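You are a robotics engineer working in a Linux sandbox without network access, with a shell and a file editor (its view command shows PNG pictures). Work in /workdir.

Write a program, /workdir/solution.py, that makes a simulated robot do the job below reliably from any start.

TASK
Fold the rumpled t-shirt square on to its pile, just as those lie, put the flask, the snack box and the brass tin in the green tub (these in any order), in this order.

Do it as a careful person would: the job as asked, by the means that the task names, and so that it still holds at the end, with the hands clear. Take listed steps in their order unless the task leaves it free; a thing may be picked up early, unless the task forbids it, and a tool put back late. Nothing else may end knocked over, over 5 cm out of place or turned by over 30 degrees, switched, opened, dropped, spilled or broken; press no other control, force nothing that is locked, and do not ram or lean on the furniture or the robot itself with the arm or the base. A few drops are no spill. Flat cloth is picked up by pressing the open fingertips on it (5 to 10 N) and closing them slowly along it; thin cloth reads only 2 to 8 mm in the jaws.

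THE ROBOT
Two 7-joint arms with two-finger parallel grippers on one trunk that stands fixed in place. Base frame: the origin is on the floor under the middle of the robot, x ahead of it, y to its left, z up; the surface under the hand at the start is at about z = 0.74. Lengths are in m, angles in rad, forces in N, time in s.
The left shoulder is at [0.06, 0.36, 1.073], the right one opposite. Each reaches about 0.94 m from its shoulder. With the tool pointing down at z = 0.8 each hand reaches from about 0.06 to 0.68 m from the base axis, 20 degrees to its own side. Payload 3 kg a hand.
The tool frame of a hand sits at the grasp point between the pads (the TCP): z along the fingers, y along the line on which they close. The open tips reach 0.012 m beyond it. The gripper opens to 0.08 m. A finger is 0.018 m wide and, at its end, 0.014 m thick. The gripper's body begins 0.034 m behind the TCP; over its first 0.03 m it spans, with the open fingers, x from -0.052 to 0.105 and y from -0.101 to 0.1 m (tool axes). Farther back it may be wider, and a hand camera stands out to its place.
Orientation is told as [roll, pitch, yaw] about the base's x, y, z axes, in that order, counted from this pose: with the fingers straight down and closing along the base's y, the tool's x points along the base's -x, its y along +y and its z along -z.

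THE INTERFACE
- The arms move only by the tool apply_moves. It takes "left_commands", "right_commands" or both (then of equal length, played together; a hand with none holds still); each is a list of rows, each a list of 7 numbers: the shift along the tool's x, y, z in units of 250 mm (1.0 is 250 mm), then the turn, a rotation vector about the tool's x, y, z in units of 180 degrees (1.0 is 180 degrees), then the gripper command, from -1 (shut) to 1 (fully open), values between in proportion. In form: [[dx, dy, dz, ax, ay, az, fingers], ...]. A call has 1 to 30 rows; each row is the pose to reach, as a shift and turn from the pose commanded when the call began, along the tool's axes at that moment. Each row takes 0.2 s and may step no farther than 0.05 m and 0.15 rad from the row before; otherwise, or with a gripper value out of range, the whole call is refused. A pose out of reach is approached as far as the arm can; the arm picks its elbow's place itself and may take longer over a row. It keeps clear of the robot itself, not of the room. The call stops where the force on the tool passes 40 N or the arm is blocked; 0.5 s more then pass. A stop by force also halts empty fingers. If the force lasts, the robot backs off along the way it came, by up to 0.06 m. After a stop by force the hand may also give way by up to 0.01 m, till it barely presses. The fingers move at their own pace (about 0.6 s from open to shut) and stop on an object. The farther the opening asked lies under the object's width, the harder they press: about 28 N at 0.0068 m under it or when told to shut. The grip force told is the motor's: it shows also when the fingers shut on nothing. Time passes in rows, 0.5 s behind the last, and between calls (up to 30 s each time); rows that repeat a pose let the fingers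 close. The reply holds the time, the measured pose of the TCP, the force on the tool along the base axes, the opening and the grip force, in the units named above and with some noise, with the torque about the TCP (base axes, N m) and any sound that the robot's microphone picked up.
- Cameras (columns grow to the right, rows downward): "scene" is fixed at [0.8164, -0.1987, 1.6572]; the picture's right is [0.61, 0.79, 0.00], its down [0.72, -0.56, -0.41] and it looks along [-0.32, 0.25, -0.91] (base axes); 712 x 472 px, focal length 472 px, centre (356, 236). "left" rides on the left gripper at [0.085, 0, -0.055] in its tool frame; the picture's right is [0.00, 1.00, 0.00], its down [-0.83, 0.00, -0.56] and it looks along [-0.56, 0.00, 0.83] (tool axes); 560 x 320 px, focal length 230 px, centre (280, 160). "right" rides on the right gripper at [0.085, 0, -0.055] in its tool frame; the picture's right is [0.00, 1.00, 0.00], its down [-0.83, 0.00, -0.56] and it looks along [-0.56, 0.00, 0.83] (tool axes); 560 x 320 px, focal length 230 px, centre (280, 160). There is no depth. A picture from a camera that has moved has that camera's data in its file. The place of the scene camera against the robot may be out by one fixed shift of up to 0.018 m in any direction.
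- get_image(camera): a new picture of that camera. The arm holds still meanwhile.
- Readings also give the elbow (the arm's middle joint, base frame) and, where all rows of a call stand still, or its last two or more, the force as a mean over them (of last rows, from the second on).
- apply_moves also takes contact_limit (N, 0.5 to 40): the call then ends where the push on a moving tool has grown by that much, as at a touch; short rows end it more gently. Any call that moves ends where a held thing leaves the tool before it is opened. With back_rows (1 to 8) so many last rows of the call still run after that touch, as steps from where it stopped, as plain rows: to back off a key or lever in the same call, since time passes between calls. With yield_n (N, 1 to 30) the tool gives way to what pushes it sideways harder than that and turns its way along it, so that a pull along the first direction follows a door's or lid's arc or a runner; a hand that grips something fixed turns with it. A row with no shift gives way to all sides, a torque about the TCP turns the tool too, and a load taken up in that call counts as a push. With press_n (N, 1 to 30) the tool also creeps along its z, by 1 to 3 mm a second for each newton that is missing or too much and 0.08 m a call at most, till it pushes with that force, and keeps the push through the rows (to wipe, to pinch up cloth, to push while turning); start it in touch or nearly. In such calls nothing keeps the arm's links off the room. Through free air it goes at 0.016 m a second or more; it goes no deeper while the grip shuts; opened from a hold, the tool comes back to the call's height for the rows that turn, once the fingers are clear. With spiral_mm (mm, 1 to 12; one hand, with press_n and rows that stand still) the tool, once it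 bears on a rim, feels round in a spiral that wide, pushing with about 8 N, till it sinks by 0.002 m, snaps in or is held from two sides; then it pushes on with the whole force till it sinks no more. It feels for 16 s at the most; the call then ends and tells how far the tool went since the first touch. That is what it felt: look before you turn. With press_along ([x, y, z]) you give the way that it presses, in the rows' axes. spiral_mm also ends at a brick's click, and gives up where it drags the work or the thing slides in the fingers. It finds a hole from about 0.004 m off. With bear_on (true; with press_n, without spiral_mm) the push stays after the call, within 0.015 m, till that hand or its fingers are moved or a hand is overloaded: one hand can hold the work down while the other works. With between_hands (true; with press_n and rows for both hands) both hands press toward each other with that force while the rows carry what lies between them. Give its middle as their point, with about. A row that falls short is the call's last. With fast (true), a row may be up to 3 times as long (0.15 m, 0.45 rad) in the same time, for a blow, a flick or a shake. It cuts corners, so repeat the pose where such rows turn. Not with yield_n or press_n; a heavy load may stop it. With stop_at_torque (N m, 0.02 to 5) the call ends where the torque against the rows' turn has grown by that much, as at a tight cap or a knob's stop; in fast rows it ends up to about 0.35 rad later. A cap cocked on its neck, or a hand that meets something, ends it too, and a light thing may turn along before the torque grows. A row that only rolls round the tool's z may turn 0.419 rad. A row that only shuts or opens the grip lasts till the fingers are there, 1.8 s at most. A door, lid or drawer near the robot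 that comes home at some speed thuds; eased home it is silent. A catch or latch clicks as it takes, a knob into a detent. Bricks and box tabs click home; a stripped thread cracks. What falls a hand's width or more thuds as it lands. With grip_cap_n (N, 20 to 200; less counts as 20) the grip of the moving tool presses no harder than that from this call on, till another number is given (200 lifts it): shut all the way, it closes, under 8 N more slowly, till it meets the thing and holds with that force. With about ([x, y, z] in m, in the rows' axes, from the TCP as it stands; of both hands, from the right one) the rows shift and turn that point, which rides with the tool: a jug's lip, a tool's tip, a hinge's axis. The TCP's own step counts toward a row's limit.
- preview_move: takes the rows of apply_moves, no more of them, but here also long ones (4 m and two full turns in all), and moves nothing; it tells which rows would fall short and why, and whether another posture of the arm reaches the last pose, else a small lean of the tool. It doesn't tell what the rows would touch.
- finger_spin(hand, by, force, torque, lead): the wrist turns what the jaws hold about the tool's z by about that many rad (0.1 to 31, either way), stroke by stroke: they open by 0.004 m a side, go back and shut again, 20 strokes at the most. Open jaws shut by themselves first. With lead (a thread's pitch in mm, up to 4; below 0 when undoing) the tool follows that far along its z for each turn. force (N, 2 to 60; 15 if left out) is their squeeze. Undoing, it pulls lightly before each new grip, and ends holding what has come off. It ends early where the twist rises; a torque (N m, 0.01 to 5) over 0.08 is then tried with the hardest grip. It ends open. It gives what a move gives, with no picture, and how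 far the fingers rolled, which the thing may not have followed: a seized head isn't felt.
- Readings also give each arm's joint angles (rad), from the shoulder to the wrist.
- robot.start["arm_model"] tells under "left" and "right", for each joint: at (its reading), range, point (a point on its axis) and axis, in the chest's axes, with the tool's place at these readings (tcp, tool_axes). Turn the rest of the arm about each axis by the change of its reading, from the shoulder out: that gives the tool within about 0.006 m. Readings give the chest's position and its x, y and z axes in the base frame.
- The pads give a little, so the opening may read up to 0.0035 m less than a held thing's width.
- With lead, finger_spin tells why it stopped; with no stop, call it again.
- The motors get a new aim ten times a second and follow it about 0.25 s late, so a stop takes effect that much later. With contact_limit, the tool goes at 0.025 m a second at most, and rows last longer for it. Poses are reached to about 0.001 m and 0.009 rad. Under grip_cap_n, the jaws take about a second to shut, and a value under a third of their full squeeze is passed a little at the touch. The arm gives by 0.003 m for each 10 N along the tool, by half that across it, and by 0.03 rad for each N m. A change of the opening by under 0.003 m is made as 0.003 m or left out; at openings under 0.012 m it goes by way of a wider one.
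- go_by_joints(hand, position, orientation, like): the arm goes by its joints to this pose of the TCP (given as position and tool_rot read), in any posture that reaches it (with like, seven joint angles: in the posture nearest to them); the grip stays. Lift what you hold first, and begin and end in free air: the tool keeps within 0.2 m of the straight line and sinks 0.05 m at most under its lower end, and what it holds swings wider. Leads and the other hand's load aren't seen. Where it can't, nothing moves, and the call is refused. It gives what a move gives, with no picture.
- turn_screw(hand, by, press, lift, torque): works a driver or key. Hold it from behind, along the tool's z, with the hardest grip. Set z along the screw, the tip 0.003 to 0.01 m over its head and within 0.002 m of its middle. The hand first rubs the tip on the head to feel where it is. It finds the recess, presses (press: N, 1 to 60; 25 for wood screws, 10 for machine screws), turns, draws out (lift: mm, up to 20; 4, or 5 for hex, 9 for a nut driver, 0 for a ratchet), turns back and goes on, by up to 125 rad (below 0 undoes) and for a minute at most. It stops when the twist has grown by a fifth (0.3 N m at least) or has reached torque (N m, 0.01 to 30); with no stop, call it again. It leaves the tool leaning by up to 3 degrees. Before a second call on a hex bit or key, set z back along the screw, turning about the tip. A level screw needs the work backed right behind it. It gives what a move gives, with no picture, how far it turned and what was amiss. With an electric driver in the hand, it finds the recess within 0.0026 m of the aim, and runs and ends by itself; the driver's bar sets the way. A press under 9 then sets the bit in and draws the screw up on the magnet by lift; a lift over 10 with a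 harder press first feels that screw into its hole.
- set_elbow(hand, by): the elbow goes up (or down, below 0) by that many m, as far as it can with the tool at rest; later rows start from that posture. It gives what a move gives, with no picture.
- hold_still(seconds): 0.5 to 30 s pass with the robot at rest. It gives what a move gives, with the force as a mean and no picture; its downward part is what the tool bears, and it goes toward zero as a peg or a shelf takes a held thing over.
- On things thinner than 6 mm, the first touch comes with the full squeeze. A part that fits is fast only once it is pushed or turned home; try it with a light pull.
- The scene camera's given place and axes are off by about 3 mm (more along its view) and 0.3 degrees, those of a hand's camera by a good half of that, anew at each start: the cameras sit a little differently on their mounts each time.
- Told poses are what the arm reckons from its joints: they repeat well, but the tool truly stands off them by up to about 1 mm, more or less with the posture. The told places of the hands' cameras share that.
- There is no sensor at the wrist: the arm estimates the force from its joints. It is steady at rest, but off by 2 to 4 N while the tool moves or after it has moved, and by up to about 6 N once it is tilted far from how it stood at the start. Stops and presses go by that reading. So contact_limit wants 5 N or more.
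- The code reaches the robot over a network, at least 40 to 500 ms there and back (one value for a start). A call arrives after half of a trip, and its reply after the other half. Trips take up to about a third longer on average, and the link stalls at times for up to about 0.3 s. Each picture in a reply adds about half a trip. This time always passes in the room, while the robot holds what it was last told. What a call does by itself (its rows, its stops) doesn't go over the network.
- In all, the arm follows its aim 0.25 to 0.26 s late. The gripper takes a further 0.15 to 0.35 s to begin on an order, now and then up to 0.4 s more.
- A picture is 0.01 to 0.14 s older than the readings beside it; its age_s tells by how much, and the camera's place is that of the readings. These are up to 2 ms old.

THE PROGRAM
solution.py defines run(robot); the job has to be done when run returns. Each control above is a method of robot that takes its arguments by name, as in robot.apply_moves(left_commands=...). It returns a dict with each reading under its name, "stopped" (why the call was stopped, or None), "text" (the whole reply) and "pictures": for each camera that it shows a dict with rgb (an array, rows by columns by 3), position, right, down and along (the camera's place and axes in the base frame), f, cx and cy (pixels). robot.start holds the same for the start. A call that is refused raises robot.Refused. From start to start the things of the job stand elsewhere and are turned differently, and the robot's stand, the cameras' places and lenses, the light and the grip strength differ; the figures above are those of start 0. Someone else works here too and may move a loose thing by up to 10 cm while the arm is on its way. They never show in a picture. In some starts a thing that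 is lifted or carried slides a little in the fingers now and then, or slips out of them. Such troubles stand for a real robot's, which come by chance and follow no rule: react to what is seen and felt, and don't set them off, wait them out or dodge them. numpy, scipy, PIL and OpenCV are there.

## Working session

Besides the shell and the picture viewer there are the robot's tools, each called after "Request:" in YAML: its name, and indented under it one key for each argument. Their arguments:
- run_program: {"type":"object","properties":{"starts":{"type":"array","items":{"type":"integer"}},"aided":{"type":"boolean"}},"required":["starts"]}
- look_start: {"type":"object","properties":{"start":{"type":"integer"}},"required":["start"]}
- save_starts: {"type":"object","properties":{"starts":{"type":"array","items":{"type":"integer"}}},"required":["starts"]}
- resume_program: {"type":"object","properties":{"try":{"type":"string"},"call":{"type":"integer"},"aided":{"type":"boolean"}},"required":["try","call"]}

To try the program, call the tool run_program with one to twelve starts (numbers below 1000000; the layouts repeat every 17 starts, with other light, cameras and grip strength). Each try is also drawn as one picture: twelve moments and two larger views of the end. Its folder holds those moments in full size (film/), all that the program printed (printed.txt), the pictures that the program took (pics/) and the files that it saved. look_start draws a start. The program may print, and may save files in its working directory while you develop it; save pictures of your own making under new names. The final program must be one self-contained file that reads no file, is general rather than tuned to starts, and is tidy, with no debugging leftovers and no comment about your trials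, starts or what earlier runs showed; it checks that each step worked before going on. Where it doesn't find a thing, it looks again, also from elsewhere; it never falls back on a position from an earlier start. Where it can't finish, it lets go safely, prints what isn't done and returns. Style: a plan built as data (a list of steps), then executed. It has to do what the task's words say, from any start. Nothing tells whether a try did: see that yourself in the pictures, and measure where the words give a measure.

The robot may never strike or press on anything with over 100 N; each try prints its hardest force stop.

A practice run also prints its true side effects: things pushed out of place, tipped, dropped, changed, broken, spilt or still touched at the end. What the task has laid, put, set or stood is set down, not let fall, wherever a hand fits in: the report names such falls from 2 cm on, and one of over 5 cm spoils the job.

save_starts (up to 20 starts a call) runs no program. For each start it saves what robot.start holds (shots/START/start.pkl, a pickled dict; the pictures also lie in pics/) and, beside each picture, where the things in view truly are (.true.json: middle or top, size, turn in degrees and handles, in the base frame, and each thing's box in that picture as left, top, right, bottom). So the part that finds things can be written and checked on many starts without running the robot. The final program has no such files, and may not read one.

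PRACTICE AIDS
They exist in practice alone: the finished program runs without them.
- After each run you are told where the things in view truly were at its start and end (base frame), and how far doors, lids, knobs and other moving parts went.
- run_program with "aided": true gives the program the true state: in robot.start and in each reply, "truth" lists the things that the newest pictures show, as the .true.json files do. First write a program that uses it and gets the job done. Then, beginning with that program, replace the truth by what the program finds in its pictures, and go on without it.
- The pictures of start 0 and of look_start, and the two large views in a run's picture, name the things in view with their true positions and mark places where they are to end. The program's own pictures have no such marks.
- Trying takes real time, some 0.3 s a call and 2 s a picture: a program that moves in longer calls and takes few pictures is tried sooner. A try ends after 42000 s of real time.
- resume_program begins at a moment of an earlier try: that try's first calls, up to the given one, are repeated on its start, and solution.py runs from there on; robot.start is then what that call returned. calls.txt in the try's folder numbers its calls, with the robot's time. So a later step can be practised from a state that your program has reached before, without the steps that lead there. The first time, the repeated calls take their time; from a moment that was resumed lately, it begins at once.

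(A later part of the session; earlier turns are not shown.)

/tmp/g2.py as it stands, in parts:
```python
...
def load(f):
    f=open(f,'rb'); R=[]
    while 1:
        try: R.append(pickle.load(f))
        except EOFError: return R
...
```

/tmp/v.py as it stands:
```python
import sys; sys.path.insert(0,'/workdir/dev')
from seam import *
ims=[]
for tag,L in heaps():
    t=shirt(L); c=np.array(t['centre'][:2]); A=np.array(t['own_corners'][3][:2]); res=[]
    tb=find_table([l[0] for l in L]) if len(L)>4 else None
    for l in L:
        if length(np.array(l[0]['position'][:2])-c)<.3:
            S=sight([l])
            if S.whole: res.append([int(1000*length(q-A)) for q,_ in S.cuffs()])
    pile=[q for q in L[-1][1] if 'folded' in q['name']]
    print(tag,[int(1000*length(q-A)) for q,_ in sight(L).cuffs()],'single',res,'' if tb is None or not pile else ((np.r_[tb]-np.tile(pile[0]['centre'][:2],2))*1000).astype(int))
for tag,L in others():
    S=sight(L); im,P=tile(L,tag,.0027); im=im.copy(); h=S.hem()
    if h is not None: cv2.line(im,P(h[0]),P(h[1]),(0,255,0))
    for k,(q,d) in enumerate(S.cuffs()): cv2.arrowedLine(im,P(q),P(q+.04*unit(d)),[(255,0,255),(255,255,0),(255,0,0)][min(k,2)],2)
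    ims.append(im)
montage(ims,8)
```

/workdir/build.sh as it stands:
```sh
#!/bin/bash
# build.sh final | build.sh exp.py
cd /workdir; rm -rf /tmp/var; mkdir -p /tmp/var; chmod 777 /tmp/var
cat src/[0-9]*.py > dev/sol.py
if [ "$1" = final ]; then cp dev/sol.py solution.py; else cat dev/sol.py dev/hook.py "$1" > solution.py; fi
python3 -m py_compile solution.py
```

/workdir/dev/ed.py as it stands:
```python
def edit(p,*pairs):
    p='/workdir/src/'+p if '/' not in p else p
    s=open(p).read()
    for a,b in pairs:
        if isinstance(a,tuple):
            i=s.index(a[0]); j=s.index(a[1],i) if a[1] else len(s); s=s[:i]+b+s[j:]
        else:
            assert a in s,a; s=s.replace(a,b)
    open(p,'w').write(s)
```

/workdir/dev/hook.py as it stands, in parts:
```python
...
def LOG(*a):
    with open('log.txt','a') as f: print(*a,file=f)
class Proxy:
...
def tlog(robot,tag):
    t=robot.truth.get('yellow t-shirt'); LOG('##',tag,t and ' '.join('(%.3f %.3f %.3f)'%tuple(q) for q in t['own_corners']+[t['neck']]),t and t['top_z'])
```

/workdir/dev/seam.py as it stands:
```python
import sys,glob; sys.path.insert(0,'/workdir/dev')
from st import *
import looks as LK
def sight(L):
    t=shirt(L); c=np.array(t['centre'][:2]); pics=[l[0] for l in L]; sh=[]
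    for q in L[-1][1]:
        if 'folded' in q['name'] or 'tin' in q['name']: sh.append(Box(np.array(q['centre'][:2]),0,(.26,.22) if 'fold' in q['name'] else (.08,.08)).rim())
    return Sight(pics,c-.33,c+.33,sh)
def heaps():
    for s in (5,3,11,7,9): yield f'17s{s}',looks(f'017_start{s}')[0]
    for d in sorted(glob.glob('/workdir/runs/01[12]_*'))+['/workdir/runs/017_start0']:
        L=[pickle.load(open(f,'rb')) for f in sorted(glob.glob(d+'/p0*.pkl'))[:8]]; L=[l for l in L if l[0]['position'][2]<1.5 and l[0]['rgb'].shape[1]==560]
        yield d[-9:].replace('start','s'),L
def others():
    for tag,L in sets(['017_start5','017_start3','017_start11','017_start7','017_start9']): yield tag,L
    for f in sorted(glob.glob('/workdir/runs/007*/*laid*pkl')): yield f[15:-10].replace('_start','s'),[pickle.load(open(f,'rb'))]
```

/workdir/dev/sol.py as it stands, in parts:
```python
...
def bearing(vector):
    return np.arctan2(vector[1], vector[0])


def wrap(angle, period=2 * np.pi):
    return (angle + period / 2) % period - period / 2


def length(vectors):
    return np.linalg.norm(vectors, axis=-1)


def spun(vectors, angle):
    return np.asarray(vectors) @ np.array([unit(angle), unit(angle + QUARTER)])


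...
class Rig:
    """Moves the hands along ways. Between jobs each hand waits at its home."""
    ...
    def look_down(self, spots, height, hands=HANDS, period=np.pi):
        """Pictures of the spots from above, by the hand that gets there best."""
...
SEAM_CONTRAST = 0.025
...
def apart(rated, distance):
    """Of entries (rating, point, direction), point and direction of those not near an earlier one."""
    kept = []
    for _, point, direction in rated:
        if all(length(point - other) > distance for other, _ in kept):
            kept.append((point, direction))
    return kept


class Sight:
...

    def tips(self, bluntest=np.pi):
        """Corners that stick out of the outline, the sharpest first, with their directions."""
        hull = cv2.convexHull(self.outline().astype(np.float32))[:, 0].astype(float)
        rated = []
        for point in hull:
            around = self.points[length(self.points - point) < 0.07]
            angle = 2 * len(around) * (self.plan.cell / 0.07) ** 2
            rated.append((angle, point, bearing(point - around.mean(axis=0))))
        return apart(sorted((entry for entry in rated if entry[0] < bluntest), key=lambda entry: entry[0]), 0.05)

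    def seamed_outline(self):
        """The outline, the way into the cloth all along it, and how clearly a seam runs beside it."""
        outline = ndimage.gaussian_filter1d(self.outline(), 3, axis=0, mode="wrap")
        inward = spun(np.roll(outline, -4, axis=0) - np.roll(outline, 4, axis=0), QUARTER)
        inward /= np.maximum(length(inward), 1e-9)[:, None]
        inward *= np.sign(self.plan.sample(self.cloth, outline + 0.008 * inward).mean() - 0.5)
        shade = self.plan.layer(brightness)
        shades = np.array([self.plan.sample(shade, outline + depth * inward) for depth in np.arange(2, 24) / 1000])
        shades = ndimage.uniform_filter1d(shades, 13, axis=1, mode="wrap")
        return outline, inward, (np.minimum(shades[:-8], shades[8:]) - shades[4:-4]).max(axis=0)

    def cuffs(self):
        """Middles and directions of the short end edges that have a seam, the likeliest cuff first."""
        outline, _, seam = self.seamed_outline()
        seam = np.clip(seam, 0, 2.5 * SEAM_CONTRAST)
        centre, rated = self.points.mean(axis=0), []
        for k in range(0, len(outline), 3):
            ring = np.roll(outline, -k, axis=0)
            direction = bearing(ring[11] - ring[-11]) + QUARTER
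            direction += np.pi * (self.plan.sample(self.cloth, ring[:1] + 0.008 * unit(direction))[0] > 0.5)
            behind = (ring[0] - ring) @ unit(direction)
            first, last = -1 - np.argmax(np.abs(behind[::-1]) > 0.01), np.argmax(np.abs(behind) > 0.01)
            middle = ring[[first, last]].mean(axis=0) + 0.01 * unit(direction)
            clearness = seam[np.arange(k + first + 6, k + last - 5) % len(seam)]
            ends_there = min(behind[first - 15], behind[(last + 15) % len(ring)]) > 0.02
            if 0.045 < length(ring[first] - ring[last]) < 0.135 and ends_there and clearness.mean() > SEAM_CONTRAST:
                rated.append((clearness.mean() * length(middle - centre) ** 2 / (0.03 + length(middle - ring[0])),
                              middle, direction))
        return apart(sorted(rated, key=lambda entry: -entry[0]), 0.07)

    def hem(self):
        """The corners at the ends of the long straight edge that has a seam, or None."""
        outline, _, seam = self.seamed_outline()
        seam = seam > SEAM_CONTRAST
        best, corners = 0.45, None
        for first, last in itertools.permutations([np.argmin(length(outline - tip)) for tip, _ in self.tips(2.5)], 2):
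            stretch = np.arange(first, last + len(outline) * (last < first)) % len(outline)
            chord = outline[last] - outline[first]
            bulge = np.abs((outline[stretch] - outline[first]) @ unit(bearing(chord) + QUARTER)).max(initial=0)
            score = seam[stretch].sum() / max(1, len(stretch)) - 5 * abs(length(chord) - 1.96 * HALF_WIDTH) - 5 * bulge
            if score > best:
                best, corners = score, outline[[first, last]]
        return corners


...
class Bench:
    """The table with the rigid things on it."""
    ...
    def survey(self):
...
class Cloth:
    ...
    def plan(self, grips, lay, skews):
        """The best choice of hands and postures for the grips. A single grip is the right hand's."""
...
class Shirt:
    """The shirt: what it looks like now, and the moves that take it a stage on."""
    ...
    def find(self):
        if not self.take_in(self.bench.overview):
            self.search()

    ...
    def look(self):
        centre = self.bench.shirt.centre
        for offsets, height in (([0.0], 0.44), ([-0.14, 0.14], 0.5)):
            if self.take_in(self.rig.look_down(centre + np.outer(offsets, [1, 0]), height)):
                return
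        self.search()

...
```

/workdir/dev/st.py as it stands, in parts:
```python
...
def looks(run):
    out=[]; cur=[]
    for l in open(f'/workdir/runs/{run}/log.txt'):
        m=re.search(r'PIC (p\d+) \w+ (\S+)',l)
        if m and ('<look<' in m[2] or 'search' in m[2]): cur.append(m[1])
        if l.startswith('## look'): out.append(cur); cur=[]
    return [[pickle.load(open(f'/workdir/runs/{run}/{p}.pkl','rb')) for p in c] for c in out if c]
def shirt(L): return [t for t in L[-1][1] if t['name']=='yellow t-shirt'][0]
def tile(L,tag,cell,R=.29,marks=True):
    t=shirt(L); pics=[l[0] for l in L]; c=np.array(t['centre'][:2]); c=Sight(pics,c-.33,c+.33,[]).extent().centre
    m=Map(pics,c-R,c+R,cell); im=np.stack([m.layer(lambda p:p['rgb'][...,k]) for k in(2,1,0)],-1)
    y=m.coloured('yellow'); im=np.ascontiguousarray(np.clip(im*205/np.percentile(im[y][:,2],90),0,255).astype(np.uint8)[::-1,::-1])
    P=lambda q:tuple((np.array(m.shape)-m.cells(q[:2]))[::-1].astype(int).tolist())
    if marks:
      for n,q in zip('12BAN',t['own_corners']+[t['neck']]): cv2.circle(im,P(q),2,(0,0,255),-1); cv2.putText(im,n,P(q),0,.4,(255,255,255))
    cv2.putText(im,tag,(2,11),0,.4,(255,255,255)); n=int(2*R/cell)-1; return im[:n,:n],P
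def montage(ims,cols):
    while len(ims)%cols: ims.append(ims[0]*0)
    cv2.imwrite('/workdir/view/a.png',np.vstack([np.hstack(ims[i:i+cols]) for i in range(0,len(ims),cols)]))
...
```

View /workdir/view/a.png

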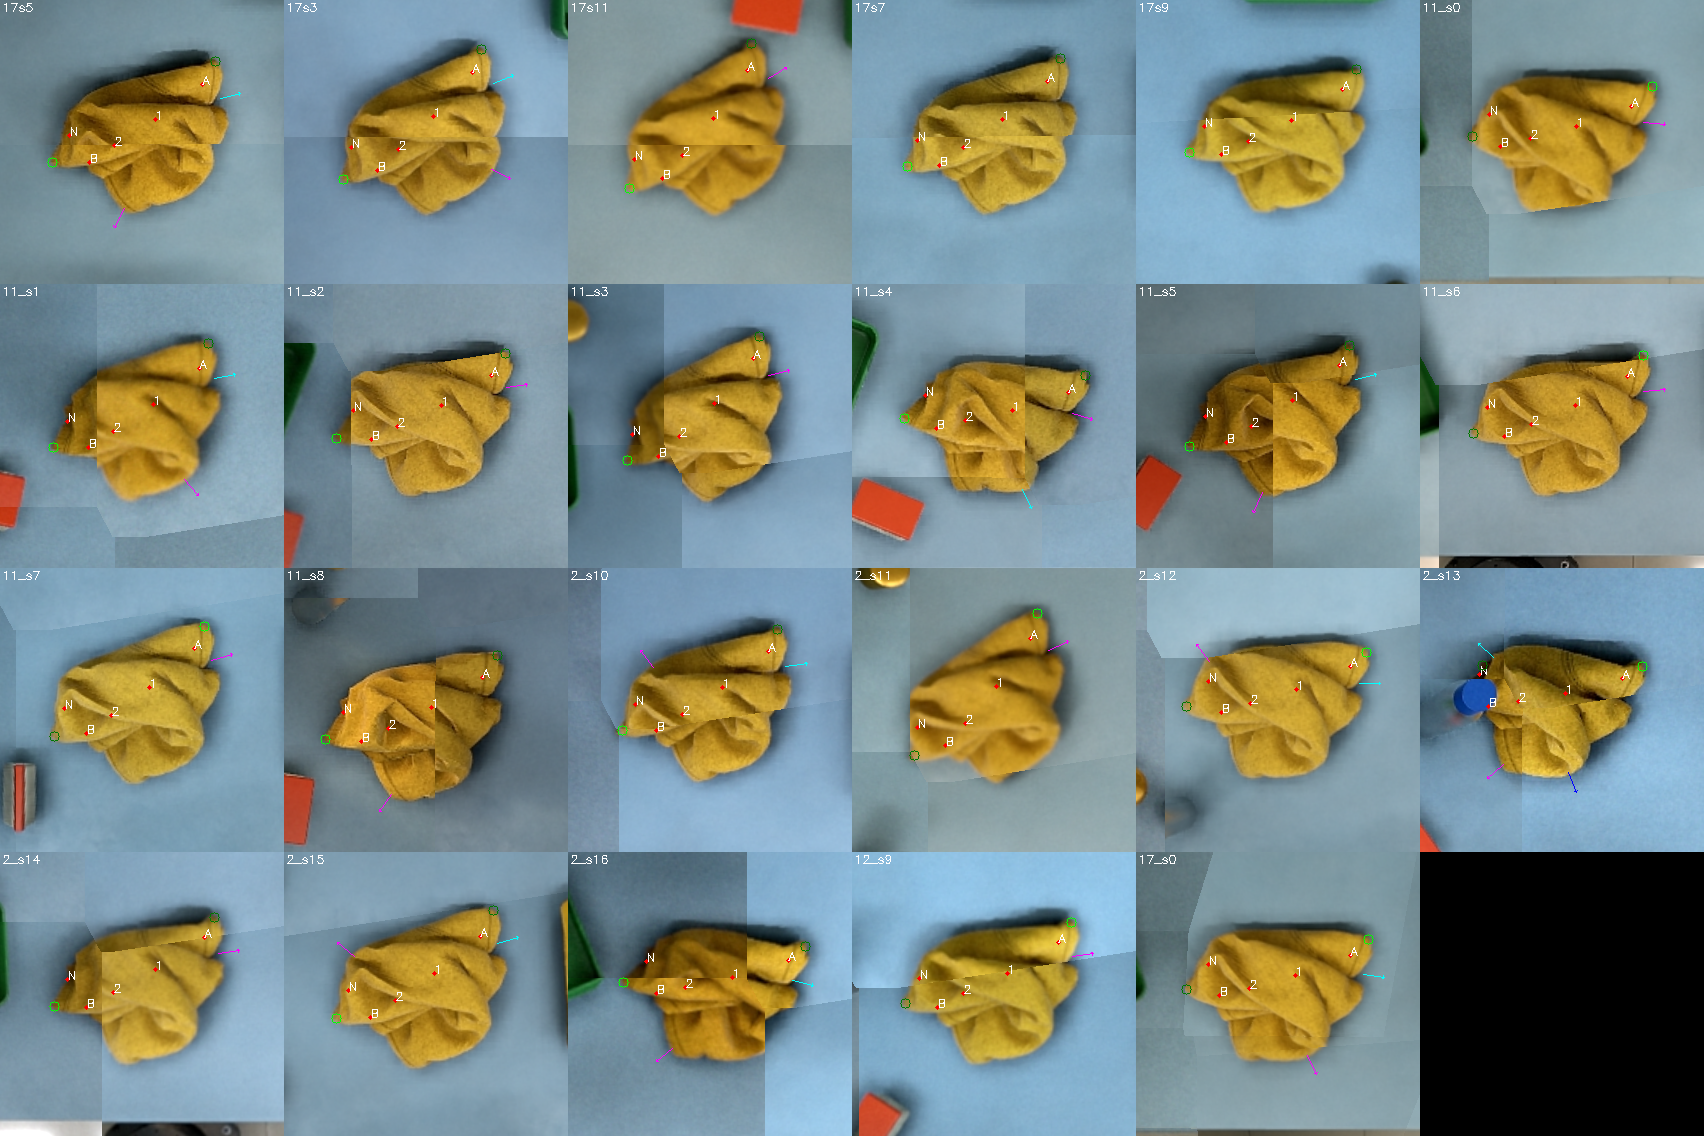

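```bash
cd /workdir; cat > dev/e_heap.py <<'E'
def run(robot):
    robot=Proxy(robot); rig=Rig(robot); bench=Bench(rig); sh=Shirt(rig,bench)
    try:
        bench.survey(); sh.find(); sh.look(); tlog(robot,'look')
        LOG('table',bench.low,bench.high,bench.things)
        c=bench.shirt.centre
        rig.look_down([c],0.34)
    except Trouble as e: print(e)
E
./build.sh dev/e_heap.py
```

```text
(no output)
```

Request:
run_program:
  starts: [102,103,104,106,108,110,112,114,115,116,117,118]
  aided: true

```text
start 102: the program ran to its end; ended at 51 s after 36 calls; force stops 0; side effects: none; picture: runs/019_start102/film.png
truly, at the start (base frame, m): yellow t-shirt middle [0.65, -0.335, 0.766], its own corners (two of the hem, then the upper outer ends) [[0.665, -0.347, 0.741], [0.648, -0.282, 0.741], [0.637, -0.241, 0.745], [0.693, -0.424, 0.741]], the middle of its top edge [0.681, -0.225, 0.741], 24% lying open; flask middle [0.537, 0.175, 0.807], turned 142.0 degrees; school basket top [0.685, 0.001, 0.745], turned -160.0 degrees; snack box middle [0.515, 0.029, 0.758], turned 6.0 degrees; brass tin middle [0.657, 0.203, 0.762], turned 45.0 degrees; green tub middle [0.685, 0.001, 0.765], turned -160.0 degrees
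truly, at the end (base frame, m): yellow t-shirt middle [0.65, -0.335, 0.766], its own corners (two of the hem, then the upper outer ends) [[0.665, -0.347, 0.741], [0.648, -0.282, 0.741], [0.637, -0.241, 0.745], [0.693, -0.424, 0.741]], the middle of its top edge [0.681, -0.225, 0.741], 24% lying open; flask middle [0.537, 0.175, 0.807], turned 142.0 degrees; school basket top [0.685, 0.001, 0.745], turned -160.0 degrees; snack box middle [0.515, 0.029, 0.758], turned 6.0 degrees; brass tin middle [0.657, 0.203, 0.762], turned 45.0 degrees; folded yellow t-shirt middle [0.691, -0.655, 0.771], turned -89.0 degrees; green tub middle [0.685, 0.001, 0.765], turned -160.0 degrees; folded yellow t-shirt middle [0.69, -0.663, 0.75], turned -91.0 degrees

start 103: the program ran to its end; ended at 57 s after 36 calls; force stops 0; side effects: none; picture: runs/019_start103/film.png
truly, at the start (base frame, m): yellow t-shirt middle [0.707, -0.273, 0.766], its own corners (two of the hem, then the upper outer ends) [[0.725, -0.279, 0.741], [0.688, -0.223, 0.741], [0.665, -0.188, 0.745], [0.776, -0.343, 0.741]], the middle of its top edge [0.701, -0.158, 0.741], 24% lying open; flask middle [0.471, 0.152, 0.807], turned -46.0 degrees; school basket top [0.67, 0.167, 0.745], turned 174.0 degrees; snack box middle [0.59, -0.054, 0.758], turned 79.0 degrees; brass tin middle [0.853, 0.014, 0.762], turned -51.0 degrees; green tub middle [0.67, 0.167, 0.765], turned 174.0 degrees
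truly, at the end (base frame, m): yellow t-shirt middle [0.707, -0.273, 0.766], its own corners (two of the hem, then the upper outer ends) [[0.725, -0.279, 0.741], [0.688, -0.223, 0.741], [0.665, -0.188, 0.745], [0.776, -0.343, 0.741]], the middle of its top edge [0.701, -0.158, 0.741], 24% lying open; flask middle [0.471, 0.152, 0.807], turned -46.0 degrees; school basket top [0.67, 0.167, 0.745], turned 174.0 degrees; snack box middle [0.59, -0.054, 0.758], turned 79.0 degrees; brass tin middle [0.853, 0.014, 0.762], turned -51.0 degrees; green tub middle [0.67, 0.167, 0.765], turned 174.0 degrees; folded yellow t-shirt middle [0.641, -0.605, 0.771], turned -89.0 degrees; folded yellow t-shirt middle [0.64, -0.614, 0.75], turned -91.0 degrees

start 104: the program ran to its end; ended at 57 s after 36 calls; force stops 0; side effects: none; picture: runs/019_start104/film.png
truly, at the start (base frame, m): yellow t-shirt middle [0.476, -0.342, 0.766], its own corners (two of the hem, then the upper outer ends) [[0.493, -0.35, 0.741], [0.464, -0.29, 0.741], [0.445, -0.252, 0.745], [0.535, -0.421, 0.741]], the middle of its top edge [0.486, -0.227, 0.741], 24% lying open; flask middle [0.313, 0.033, 0.807], turned -108.0 degrees; school basket top [0.509, -0.042, 0.745], turned 68.0 degrees; snack box middle [0.309, -0.107, 0.758], turned 75.0 degrees; brass tin middle [0.814, -0.009, 0.762], turned 2.0 degrees; folded yellow t-shirt middle [0.491, -0.655, 0.771], turned -89.0 degrees; folded yellow t-shirt middle [0.49, -0.663, 0.75], turned -91.0 degrees; green tub middle [0.509, -0.042, 0.765], turned 68.0 degrees
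truly, at the end (base frame, m): yellow t-shirt middle [0.476, -0.342, 0.766], its own corners (two of the hem, then the upper outer ends) [[0.493, -0.35, 0.741], [0.464, -0.29, 0.741], [0.445, -0.252, 0.745], [0.535, -0.421, 0.741]], the middle of its top edge [0.486, -0.227, 0.741], 24% lying open; flask middle [0.313, 0.033, 0.807], turned -108.0 degrees; school basket top [0.509, -0.042, 0.745], turned 68.0 degrees; snack box middle [0.309, -0.107, 0.758], turned 75.0 degrees; brass tin middle [0.814, -0.009, 0.762], turned 2.0 degrees; green tub middle [0.509, -0.042, 0.765], turned 68.0 degrees; folded yellow t-shirt middle [0.491, -0.655, 0.771], turned -89.0 degrees; folded yellow t-shirt middle [0.49, -0.663, 0.75], turned -91.0 degrees

start 106: the program ran to its end; ended at 72 s after 37 calls; force stops 0; side effects: none; picture: runs/019_start106/film.png
truly, at the start (base frame, m): yellow t-shirt middle [0.66, -0.171, 0.766], its own corners (two of the hem, then the upper outer ends) [[0.675, -0.182, 0.741], [0.66, -0.117, 0.741], [0.65, -0.076, 0.745], [0.7, -0.261, 0.741]], the middle of its top edge [0.695, -0.061, 0.741], 24% lying open; flask middle [0.504, 0.239, 0.807], turned -168.0 degrees; school basket top [0.721, 0.122, 0.745], turned 68.0 degrees; snack box middle [0.529, -0.001, 0.758], turned -23.0 degrees; brass tin middle [0.896, 0.083, 0.762], turned 16.0 degrees; green tub middle [0.721, 0.122, 0.765], turned 68.0 degrees
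truly, at the end (base frame, m): yellow t-shirt middle [0.66, -0.171, 0.766], its own corners (two of the hem, then the upper outer ends) [[0.675, -0.182, 0.741], [0.66, -0.117, 0.741], [0.65, -0.076, 0.745], [0.7, -0.261, 0.741]], the middle of its top edge [0.695, -0.061, 0.741], 24% lying open; flask middle [0.504, 0.239, 0.807], turned -168.0 degrees; school basket top [0.721, 0.122, 0.745], turned 68.0 degrees; snack box middle [0.529, -0.001, 0.758], turned -23.0 degrees; brass tin middle [0.896, 0.083, 0.762], turned 16.0 degrees; green tub middle [0.721, 0.122, 0.765], turned 68.0 degrees; folded yellow t-shirt middle [0.691, -0.555, 0.771], turned -89.0 degrees; folded yellow t-shirt middle [0.69, -0.564, 0.75], turned -91.0 degrees

start 108: the program ran to its end; ended at 52 s after 36 calls; force stops 0; side effects: none; picture: runs/019_start108/film.png
truly, at the start (base frame, m): yellow t-shirt middle [0.496, -0.408, 0.766], its own corners (two of the hem, then the upper outer ends) [[0.513, -0.417, 0.741], [0.486, -0.355, 0.741], [0.469, -0.317, 0.745], [0.553, -0.489, 0.741]], the middle of its top edge [0.51, -0.294, 0.741], 24% lying open; flask middle [0.439, 0.141, 0.807], turned 67.0 degrees; school basket top [0.547, -0.11, 0.745], turned -69.0 degrees; snack box middle [0.546, 0.118, 0.758], turned 142.0 degrees; brass tin middle [0.836, -0.016, 0.762], turned 65.0 degrees; green tub middle [0.547, -0.11, 0.765], turned -69.0 degrees
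truly, at the end (base frame, m): yellow t-shirt middle [0.496, -0.408, 0.766], its own corners (two of the hem, then the upper outer ends) [[0.513, -0.417, 0.741], [0.486, -0.355, 0.741], [0.469, -0.317, 0.745], [0.553, -0.489, 0.741]], the middle of its top edge [0.51, -0.294, 0.741], 24% lying open; flask middle [0.439, 0.141, 0.807], turned 67.0 degrees; school basket top [0.547, -0.11, 0.745], turned -69.0 degrees; snack box middle [0.546, 0.118, 0.758], turned 142.0 degrees; brass tin middle [0.836, -0.016, 0.762], turned 65.0 degrees; folded yellow t-shirt middle [0.541, -0.705, 0.771], turned -89.0 degrees; green tub middle [0.547, -0.11, 0.765], turned -69.0 degrees; folded yellow t-shirt middle [0.54, -0.713, 0.75], turned -91.0 degrees

start 110: the program ran to its end; ended at 46 s after 36 calls; force stops 0; side effects: none; picture: runs/019_start110/film.png
truly, at the start (base frame, m): yellow t-shirt middle [0.41, -0.21, 0.766], its own corners (two of the hem, then the upper outer ends) [[0.427, -0.218, 0.741], [0.398, -0.158, 0.741], [0.38, -0.12, 0.745], [0.469, -0.289, 0.741]], the middle of its top edge [0.42, -0.095, 0.741], 24% lying open; flask middle [0.569, -0.049, 0.807], turned -75.0 degrees; school basket top [0.495, 0.155, 0.745], turned 8.0 degrees; snack box middle [0.292, -0.015, 0.758], turned 82.0 degrees; brass tin middle [0.656, -0.074, 0.762], turned 96.0 degrees; green tub middle [0.495, 0.155, 0.765], turned 8.0 degrees; folded yellow t-shirt middle [0.441, -0.605, 0.771], turned -89.0 degrees
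truly, at the end (base frame, m): yellow t-shirt middle [0.41, -0.21, 0.766], its own corners (two of the hem, then the upper outer ends) [[0.427, -0.218, 0.741], [0.398, -0.158, 0.741], [0.38, -0.12, 0.745], [0.469, -0.289, 0.741]], the middle of its top edge [0.42, -0.095, 0.741], 24% lying open; flask middle [0.569, -0.049, 0.807], turned -75.0 degrees; school basket top [0.495, 0.155, 0.745], turned 8.0 degrees; snack box middle [0.292, -0.015, 0.758], turned 82.0 degrees; brass tin middle [0.656, -0.074, 0.762], turned 96.0 degrees; green tub middle [0.495, 0.155, 0.765], turned 8.0 degrees

start 112: the program ran to its end; ended at 46 s after 36 calls; force stops 0; side effects: none; picture: runs/019_start112/film.png
truly, at the start (base frame, m): yellow t-shirt middle [0.582, -0.363, 0.766], its own corners (two of the hem, then the upper outer ends) [[0.6, -0.369, 0.741], [0.563, -0.313, 0.741], [0.54, -0.277, 0.745], [0.651, -0.434, 0.741]], the middle of its top edge [0.577, -0.248, 0.741], 24% lying open; flask middle [0.431, 0.264, 0.807], turned -178.0 degrees; school basket top [0.584, -0.006, 0.745], turned 21.0 degrees; snack box middle [0.375, -0.066, 0.758], turned -18.0 degrees; brass tin middle [0.862, -0.049, 0.762], turned 168.0 degrees; green tub middle [0.584, -0.006, 0.765], turned 21.0 degrees
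truly, at the end (base frame, m): yellow t-shirt middle [0.582, -0.363, 0.766], its own corners (two of the hem, then the upper outer ends) [[0.6, -0.369, 0.741], [0.563, -0.313, 0.741], [0.54, -0.277, 0.745], [0.651, -0.434, 0.741]], the middle of its top edge [0.577, -0.248, 0.741], 24% lying open; flask middle [0.431, 0.264, 0.807], turned -178.0 degrees; school basket top [0.584, -0.006, 0.745], turned 21.0 degrees; snack box middle [0.375, -0.066, 0.758], turned -18.0 degrees; brass tin middle [0.862, -0.049, 0.762], turned 168.0 degrees; folded yellow t-shirt middle [0.541, -0.655, 0.771], turned -89.0 degrees; folded yellow t-shirt middle [0.54, -0.663, 0.75], turned -91.0 degrees; green tub middle [0.584, -0.006, 0.765], turned 21.0 degrees

start 114: the program ran to its end; ended at 60 s after 36 calls; force stops 0; side effects: none; picture: runs/019_start114/film.png
truly, at the start (base frame, m): yellow t-shirt middle [0.482, -0.397, 0.766], its own corners (two of the hem, then the upper outer ends) [[0.498, -0.408, 0.741], [0.478, -0.344, 0.741], [0.465, -0.304, 0.745], [0.53, -0.484, 0.741]], the middle of its top edge [0.509, -0.285, 0.741], 24% lying open; flask middle [0.326, -0.249, 0.807], turned 26.0 degrees; school basket top [0.435, 0.178, 0.745], turned 36.0 degrees; snack box middle [0.544, -0.064, 0.758], turned 108.0 degrees; brass tin middle [0.364, -0.154, 0.762], turned 177.0 degrees; green tub middle [0.435, 0.178, 0.765], turned 36.0 degrees; folded yellow t-shirt middle [0.491, -0.705, 0.771], turned -89.0 degrees; folded yellow t-shirt middle [0.49, -0.713, 0.75], turned -91.0 degrees
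truly, at the end (base frame, m): yellow t-shirt middle [0.482, -0.397, 0.766], its own corners (two of the hem, then the upper outer ends) [[0.498, -0.408, 0.741], [0.478, -0.344, 0.741], [0.465, -0.304, 0.745], [0.53, -0.484, 0.741]], the middle of its top edge [0.509, -0.285, 0.741], 24% lying open; flask middle [0.326, -0.249, 0.807], turned 26.0 degrees; school basket top [0.435, 0.178, 0.745], turned 36.0 degrees; snack box middle [0.544, -0.064, 0.758], turned 108.0 degrees; brass tin middle [0.364, -0.154, 0.762], turned 177.0 degrees; green tub middle [0.435, 0.178, 0.765], turned 36.0 degrees; folded yellow t-shirt middle [0.491, -0.705, 0.771], turned -89.0 degrees; folded yellow t-shirt middle [0.49, -0.713, 0.75], turned -91.0 degrees

start 115: the program ran to its end; ended at 46 s after 36 calls; force stops 0; side effects: none; picture: runs/019_start115/film.png
truly, at the start (base frame, m): yellow t-shirt middle [0.545, -0.273, 0.766], its own corners (two of the hem, then the upper outer ends) [[0.559, -0.285, 0.741], [0.548, -0.219, 0.741], [0.541, -0.178, 0.745], [0.58, -0.365, 0.741]], the middle of its top edge [0.586, -0.165, 0.741], 24% lying open; flask middle [0.521, -0.096, 0.807], turned -171.0 degrees; school basket top [0.504, 0.211, 0.745], turned -28.0 degrees; snack box middle [0.35, -0.061, 0.758], turned 126.0 degrees; brass tin middle [0.695, 0.068, 0.762], turned -139.0 degrees; green tub middle [0.504, 0.211, 0.765], turned -28.0 degrees; folded yellow t-shirt middle [0.491, -0.605, 0.771], turned -89.0 degrees; folded yellow t-shirt middle [0.49, -0.613, 0.75], turned -91.0 degrees
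truly, at the end (base frame, m): yellow t-shirt middle [0.545, -0.273, 0.766], its own corners (two of the hem, then the upper outer ends) [[0.559, -0.285, 0.741], [0.548, -0.219, 0.741], [0.541, -0.178, 0.745], [0.58, -0.365, 0.741]], the middle of its top edge [0.586, -0.165, 0.741], 24% lying open; flask middle [0.521, -0.096, 0.807], turned -171.0 degrees; school basket top [0.504, 0.211, 0.745], turned -28.0 degrees; snack box middle [0.35, -0.061, 0.758], turned 126.0 degrees; brass tin middle [0.695, 0.068, 0.762], turned -139.0 degrees; green tub middle [0.504, 0.211, 0.765], turned -28.0 degrees; folded yellow t-shirt middle [0.491, -0.605, 0.771], turned -89.0 degrees; folded yellow t-shirt middle [0.49, -0.613, 0.75], turned -91.0 degrees

start 116: the program ran to its end; ended at 54 s after 36 calls; force stops 0; side effects: none; picture: runs/019_start116/film.png
truly, at the start (base frame, m): yellow t-shirt middle [0.495, -0.291, 0.766], its own corners (two of the hem, then the upper outer ends) [[0.512, -0.299, 0.741], [0.48, -0.24, 0.741], [0.46, -0.203, 0.745], [0.558, -0.367, 0.741]], the middle of its top edge [0.498, -0.176, 0.741], 24% lying open; flask middle [0.366, 0.088, 0.807], turned -38.0 degrees; school basket top [0.536, 0.027, 0.745], turned -178.0 degrees; snack box middle [0.443, 0.259, 0.758], turned -164.0 degrees; brass tin middle [0.727, 0.161, 0.762], turned -166.0 degrees; green tub middle [0.536, 0.027, 0.765], turned -178.0 degrees
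truly, at the end (base frame, m): yellow t-shirt middle [0.495, -0.291, 0.766], its own corners (two of the hem, then the upper outer ends) [[0.512, -0.299, 0.741], [0.48, -0.24, 0.741], [0.46, -0.203, 0.745], [0.558, -0.367, 0.741]], the middle of its top edge [0.498, -0.176, 0.741], 24% lying open; flask middle [0.366, 0.088, 0.807], turned -38.0 degrees; school basket top [0.536, 0.027, 0.745], turned -178.0 degrees; snack box middle [0.443, 0.259, 0.758], turned -164.0 degrees; brass tin middle [0.727, 0.161, 0.762], turned -166.0 degrees; folded yellow t-shirt middle [0.541, -0.605, 0.771], turned -89.0 degrees; green tub middle [0.536, 0.027, 0.765], turned -178.0 degrees; folded yellow t-shirt middle [0.54, -0.613, 0.75], turned -91.0 degrees

start 117: the program ran to its end; ended at 58 s after 36 calls; force stops 0; side effects: none; picture: runs/019_start117/film.png
truly, at the start (base frame, m): yellow t-shirt middle [0.472, -0.487, 0.766], its own corners (two of the hem, then the upper outer ends) [[0.49, -0.492, 0.741], [0.453, -0.437, 0.741], [0.429, -0.402, 0.745], [0.542, -0.557, 0.741]], the middle of its top edge [0.466, -0.372, 0.741], 24% lying open; flask middle [0.409, 0.043, 0.807], turned 23.0 degrees; school basket top [0.643, -0.147, 0.745], turned -67.0 degrees; snack box middle [0.319, -0.224, 0.758], turned -173.0 degrees; brass tin middle [0.758, 0.016, 0.762], turned 85.0 degrees; green tub middle [0.643, -0.147, 0.765], turned -67.0 degrees
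truly, at the end (base frame, m): yellow t-shirt middle [0.472, -0.487, 0.766], its own corners (two of the hem, then the upper outer ends) [[0.49, -0.492, 0.741], [0.453, -0.437, 0.741], [0.429, -0.402, 0.745], [0.542, -0.557, 0.741]], the middle of its top edge [0.466, -0.372, 0.741], 24% lying open; flask middle [0.409, 0.043, 0.807], turned 23.0 degrees; school basket top [0.643, -0.147, 0.745], turned -67.0 degrees; snack box middle [0.319, -0.224, 0.758], turned -173.0 degrees; brass tin middle [0.758, 0.016, 0.762], turned 85.0 degrees; folded yellow t-shirt middle [0.491, -0.755, 0.771], turned -89.0 degrees; folded yellow t-shirt middle [0.49, -0.763, 0.75], turned -91.0 degrees; green tub middle [0.643, -0.147, 0.765], turned -67.0 degrees

start 118: the program ran to its end; ended at 48 s after 36 calls; force stops 0; side effects: none; picture: runs/019_start118/film.png
truly, at the start (base frame, m): yellow t-shirt middle [0.568, -0.167, 0.766], its own corners (two of the hem, then the upper outer ends) [[0.582, -0.179, 0.741], [0.569, -0.113, 0.741], [0.56, -0.072, 0.745], [0.606, -0.258, 0.741]], the middle of its top edge [0.605, -0.058, 0.741], 24% lying open; flask middle [0.465, 0.322, 0.807], turned -146.0 degrees; school basket top [0.609, 0.123, 0.745], turned 22.0 degrees; snack box middle [0.414, 0.128, 0.758], turned -132.0 degrees; brass tin middle [0.815, 0.121, 0.762], turned -67.0 degrees; green tub middle [0.609, 0.123, 0.765], turned 22.0 degrees
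truly, at the end (base frame, m): yellow t-shirt middle [0.568, -0.167, 0.766], its own corners (two of the hem, then the upper outer ends) [[0.582, -0.179, 0.741], [0.569, -0.113, 0.741], [0.56, -0.072, 0.745], [0.606, -0.258, 0.741]], the middle of its top edge [0.605, -0.058, 0.741], 24% lying open; flask middle [0.465, 0.322, 0.807], turned -146.0 degrees; school basket top [0.609, 0.123, 0.745], turned 22.0 degrees; snack box middle [0.414, 0.128, 0.758], turned -132.0 degrees; brass tin middle [0.815, 0.121, 0.762], turned -67.0 degrees; green tub middle [0.609, 0.123, 0.765], turned 22.0 degrees
```

```bash
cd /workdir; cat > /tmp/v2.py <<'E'
import sys; sys.path.insert(0,'/workdir/dev')
from seam import *
ims=[]
for d in sorted(glob.glob('/workdir/runs/019*')):
    L=looks(d.split('/')[-1])[0]
    close=[pickle.load(open(sorted(glob.glob(d+'/p0*.pkl'))[-1],'rb'))]
    for LL in (L,close):
        S=sight(LL); im,P=tile(LL,d[-3:]+' n%d'%len(LL)+(' whole' if S.whole else ''),.0014,R=.19); im=im.copy()
        o,inw,seam=S.seamed_outline(); sm=ndimage.uniform_filter1d(seam,13,mode='wrap')
        for q,n,v in zip(o,inw,sm): cv2.circle(im,P(q-n*max(v,0)*.25),0,(255,0,255),-1)
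        ims.append(im)
montage(ims,6)
E
python3 /tmp/v2.py
```

```text
(no output)
```

View /workdir/view/a.png

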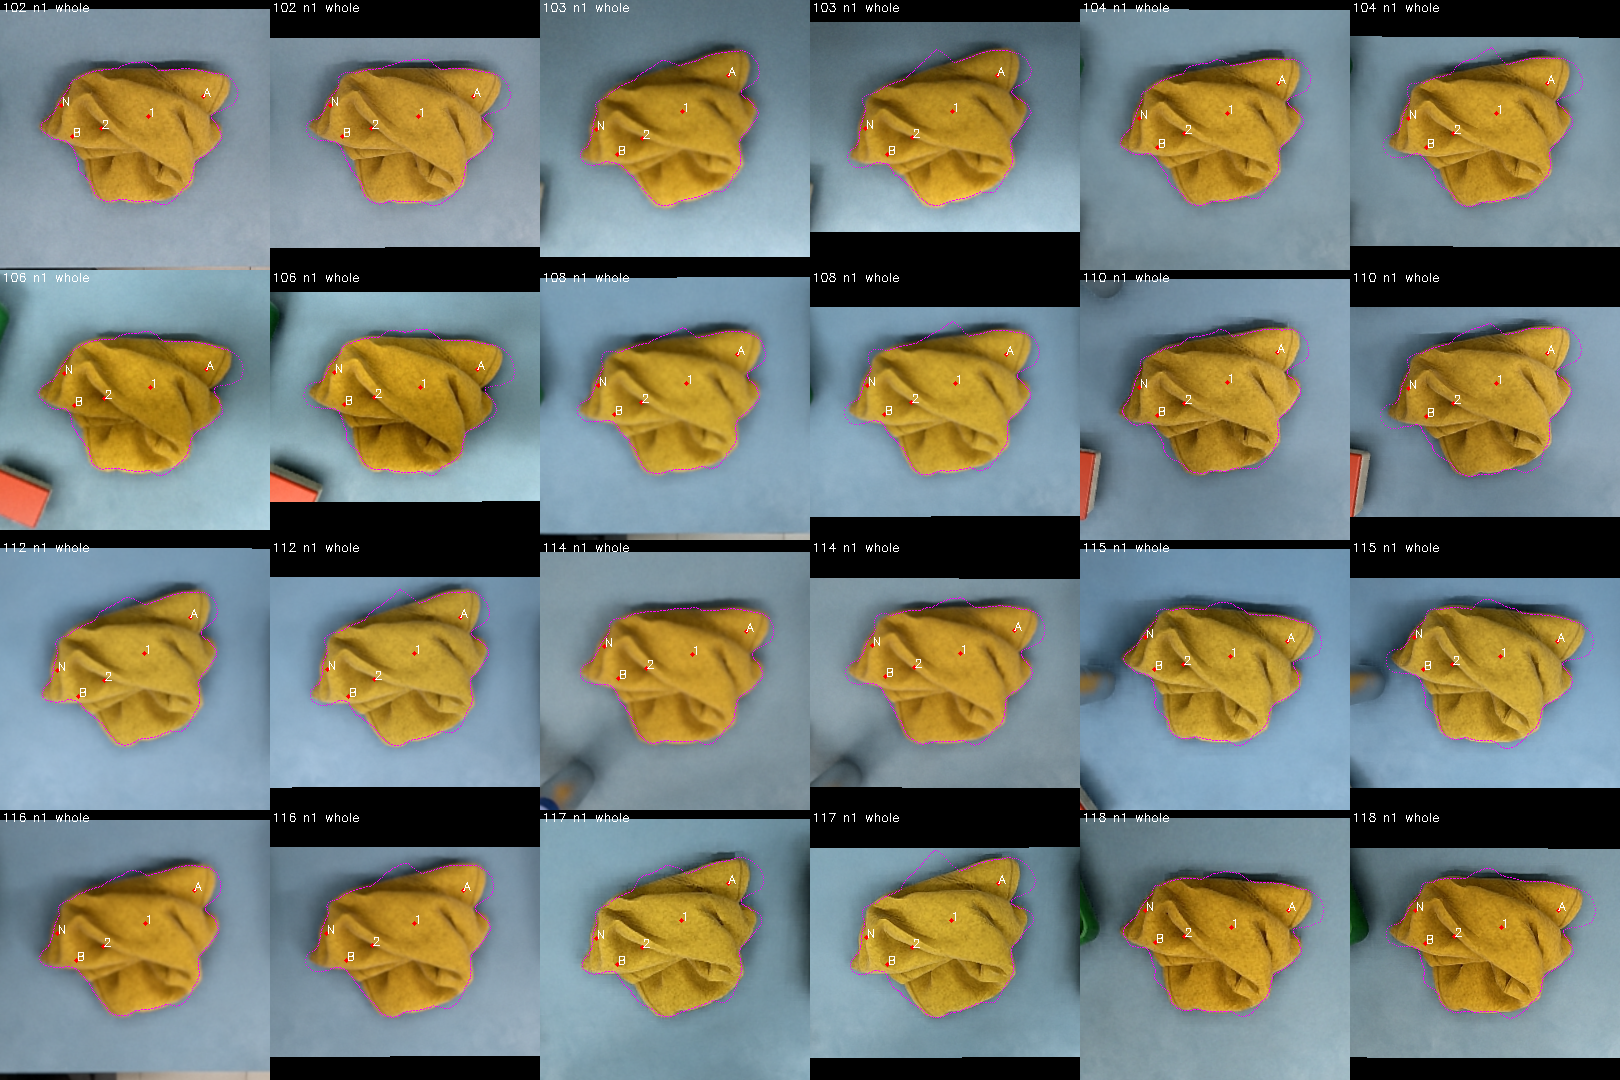

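```bash
cd /workdir; python3 - <<'E'
import sys; sys.path.insert(0,'dev')
from ed import edit
edit('3_shirt.py',(('    def cuffs(self):','    def hem(self):'),'''    def cuffs(self):
        """Middles and directions of the edges that stick out and have a seam, the likeliest first."""
        outline, inward, seam = self.seamed_outline()
        seam = ndimage.gaussian_filter1d(np.clip(seam, 0, 4 * SEAM_CONTRAST), 8, mode="wrap")
        inward = ndimage.uniform_filter1d(inward, 17, axis=0, mode="wrap")
        peaks = np.flatnonzero((seam > 0.5 * SEAM_CONTRAST) & (seam == ndimage.maximum_filter1d(seam, 21, mode="wrap")))
        centre = self.points.mean(axis=0)
        return apart([(-seam[k] * length(outline[k] - centre) ** 2, outline[k], bearing(-inward[k]))
                      for k in peaks if self.corner_at(outline[k], 0.09)[0] < 2.6], 0.07)

'''),
(('    def tips(self','    def seamed_outline'),'''    def corner_at(self, point, radius):
        """The angle that the cloth fills round a point of its outline, and the way it points."""
        around = self.points[length(self.points - point) < radius]
        return 2 * len(around) * (self.plan.cell / radius) ** 2, bearing(point - around.mean(axis=0))

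    def tips(self, bluntest=np.pi):
        """Corners that stick out of the outline, the sharpest first, with their directions."""
        hull = cv2.convexHull(self.outline().astype(np.float32))[:, 0].astype(float)
        corners = [(point, *self.corner_at(point, 0.07)) for point in hull]
        return apart([(angle, point, direction) for point, angle, direction in corners if angle < bluntest], 0.05)

'''),
('''    """Of entries (rating, point, direction), point and direction of those not near an earlier one."""
    kept = []
    for _, point, direction in rated:''','''    """Of entries (cost, point, direction), the points and directions not near a cheaper one."""
    kept = []
    for _, point, direction in sorted(rated, key=lambda entry: entry[0]):'''))
E
cat src/[0-9]*.py > dev/sol.py; cat > /tmp/v3.py <<'E'
import sys; sys.path.insert(0,'/workdir/dev')
from seam import *
import sol
_ap=sol.apart; last=[]
def ap(r,d): last[:]=sorted(r,key=lambda e:e[0]); return _ap(r,d)
sol.apart=ap
for d in sorted(glob.glob('/workdir/runs/019*')):
    L=looks(d.split('/')[-1])[0]; t=shirt(L); A=np.array(t['own_corners'][3][:2]); N=np.array(t['neck'][:2]); ax=bearing(A-N)
    S=sight(L); c=S.cuffs(); print(d[-3:],[(int(1000*length(q-A)),round(-s*1e4,1)) for s,q,_ in last], (spun(c[0][0]-A,-ax)*1000).astype(int), round(wrap(c[0][1]-ax),2))
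E
python3 /tmp/v3.py; python3 /tmp/v.py | cut -c1-70
```

```text
102 [(32, np.float64(7.6)), (152, np.float64(2.6)), (222, np.float64(2.2))] [32  1] -0.36
103 [(27, np.float64(7.7)), (228, np.float64(3.9)), (155, np.float64(2.0)), (180, np.float64(1.8))] [27 -3] -0.45
104 [(27, np.float64(8.9)), (227, np.float64(3.0)), (156, np.float64(2.5)), (183, np.float64(1.8))] [27 -1] -0.42
106 [(29, np.float64(9.9)), (227, np.float64(3.7)), (154, np.float64(2.4))] [28  0] -0.41
108 [(226, np.float64(5.1)), (26, np.float64(5.0)), (176, np.float64(3.4)), (153, np.float64(2.2))] [-224  -34] -2.81
110 [(25, np.float64(8.4)), (157, np.float64(2.8)), (184, np.float64(2.3))] [25 -3] -0.44
112 [(24, np.float64(6.5)), (227, np.float64(2.9)), (181, np.float64(2.2)), (152, np.float64(2.1))] [24  0] -0.47
114 [(26, np.float64(5.4)), (231, np.float64(4.1)), (159, np.float64(2.4)), (182, np.float64(2.3))] [25 -4] -0.41
115 [(28, np.float64(8.2)), (176, np.float64(2.8)), (153, np.float64(2.4))] [28 -2] -0.41
116 [(25, np.float64(5.3)), (230, np.float64(3.2)), (153, np.float64(2.5)), (183, np.float64(2.1))] [25 -4] -0.49
117 [(29, np.float64(10.4)), (227, np.float64(2.8)), (155, np.float64(2.8)), (180, np.float64(2.2))] [29 -3] -0.39
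118 [(27, np.float64(10.6)), (151, np.float64(2.9))] [27  0] -0.4
17s5 [24, 222, 134] single [] 
17s3 [24, 124, 209] single [] 
17s11 [27, 143] single [] 
17s7 [26, 224] single [] 
17s9 [228, 24, 151] single [] 
11_s0 [28] single [[28, 157]] 
11_s1 [23, 224, 157] single [[23, 157]] 
11_s2 [29, 229, 150] single [[27, 150]] 
11_s3 [23, 160, 173] single [] 
11_s4 [25, 229, 147] single [[229, 129]] 
11_s5 [25, 234, 187, 148] single [] 
11_s6 [30, 151, 186] single [[29, 151]] 
11_s7 [22, 149] single [[22, 149]] 
11_s8 [34] single [] 
2_s10 [23, 137] single [] 
2_s11 [24, 154] single [] 
2_s12 [23, 189, 157] single [[23, 157]] 
2_s13 [27, 200, 182, 154] single [] 
2_s14 [22, 226, 152] single [[24, 152]] 
2_s15 [28, 228, 186, 151] single [[28, 228, 186, 151]] 
2_s16 [22, 188] single [] 
12_s9 [24, 142] single [[23, 142, 184]] 
17_s0 [25, 158] single [[27, 158]] [-240 -345  479 1045]
```

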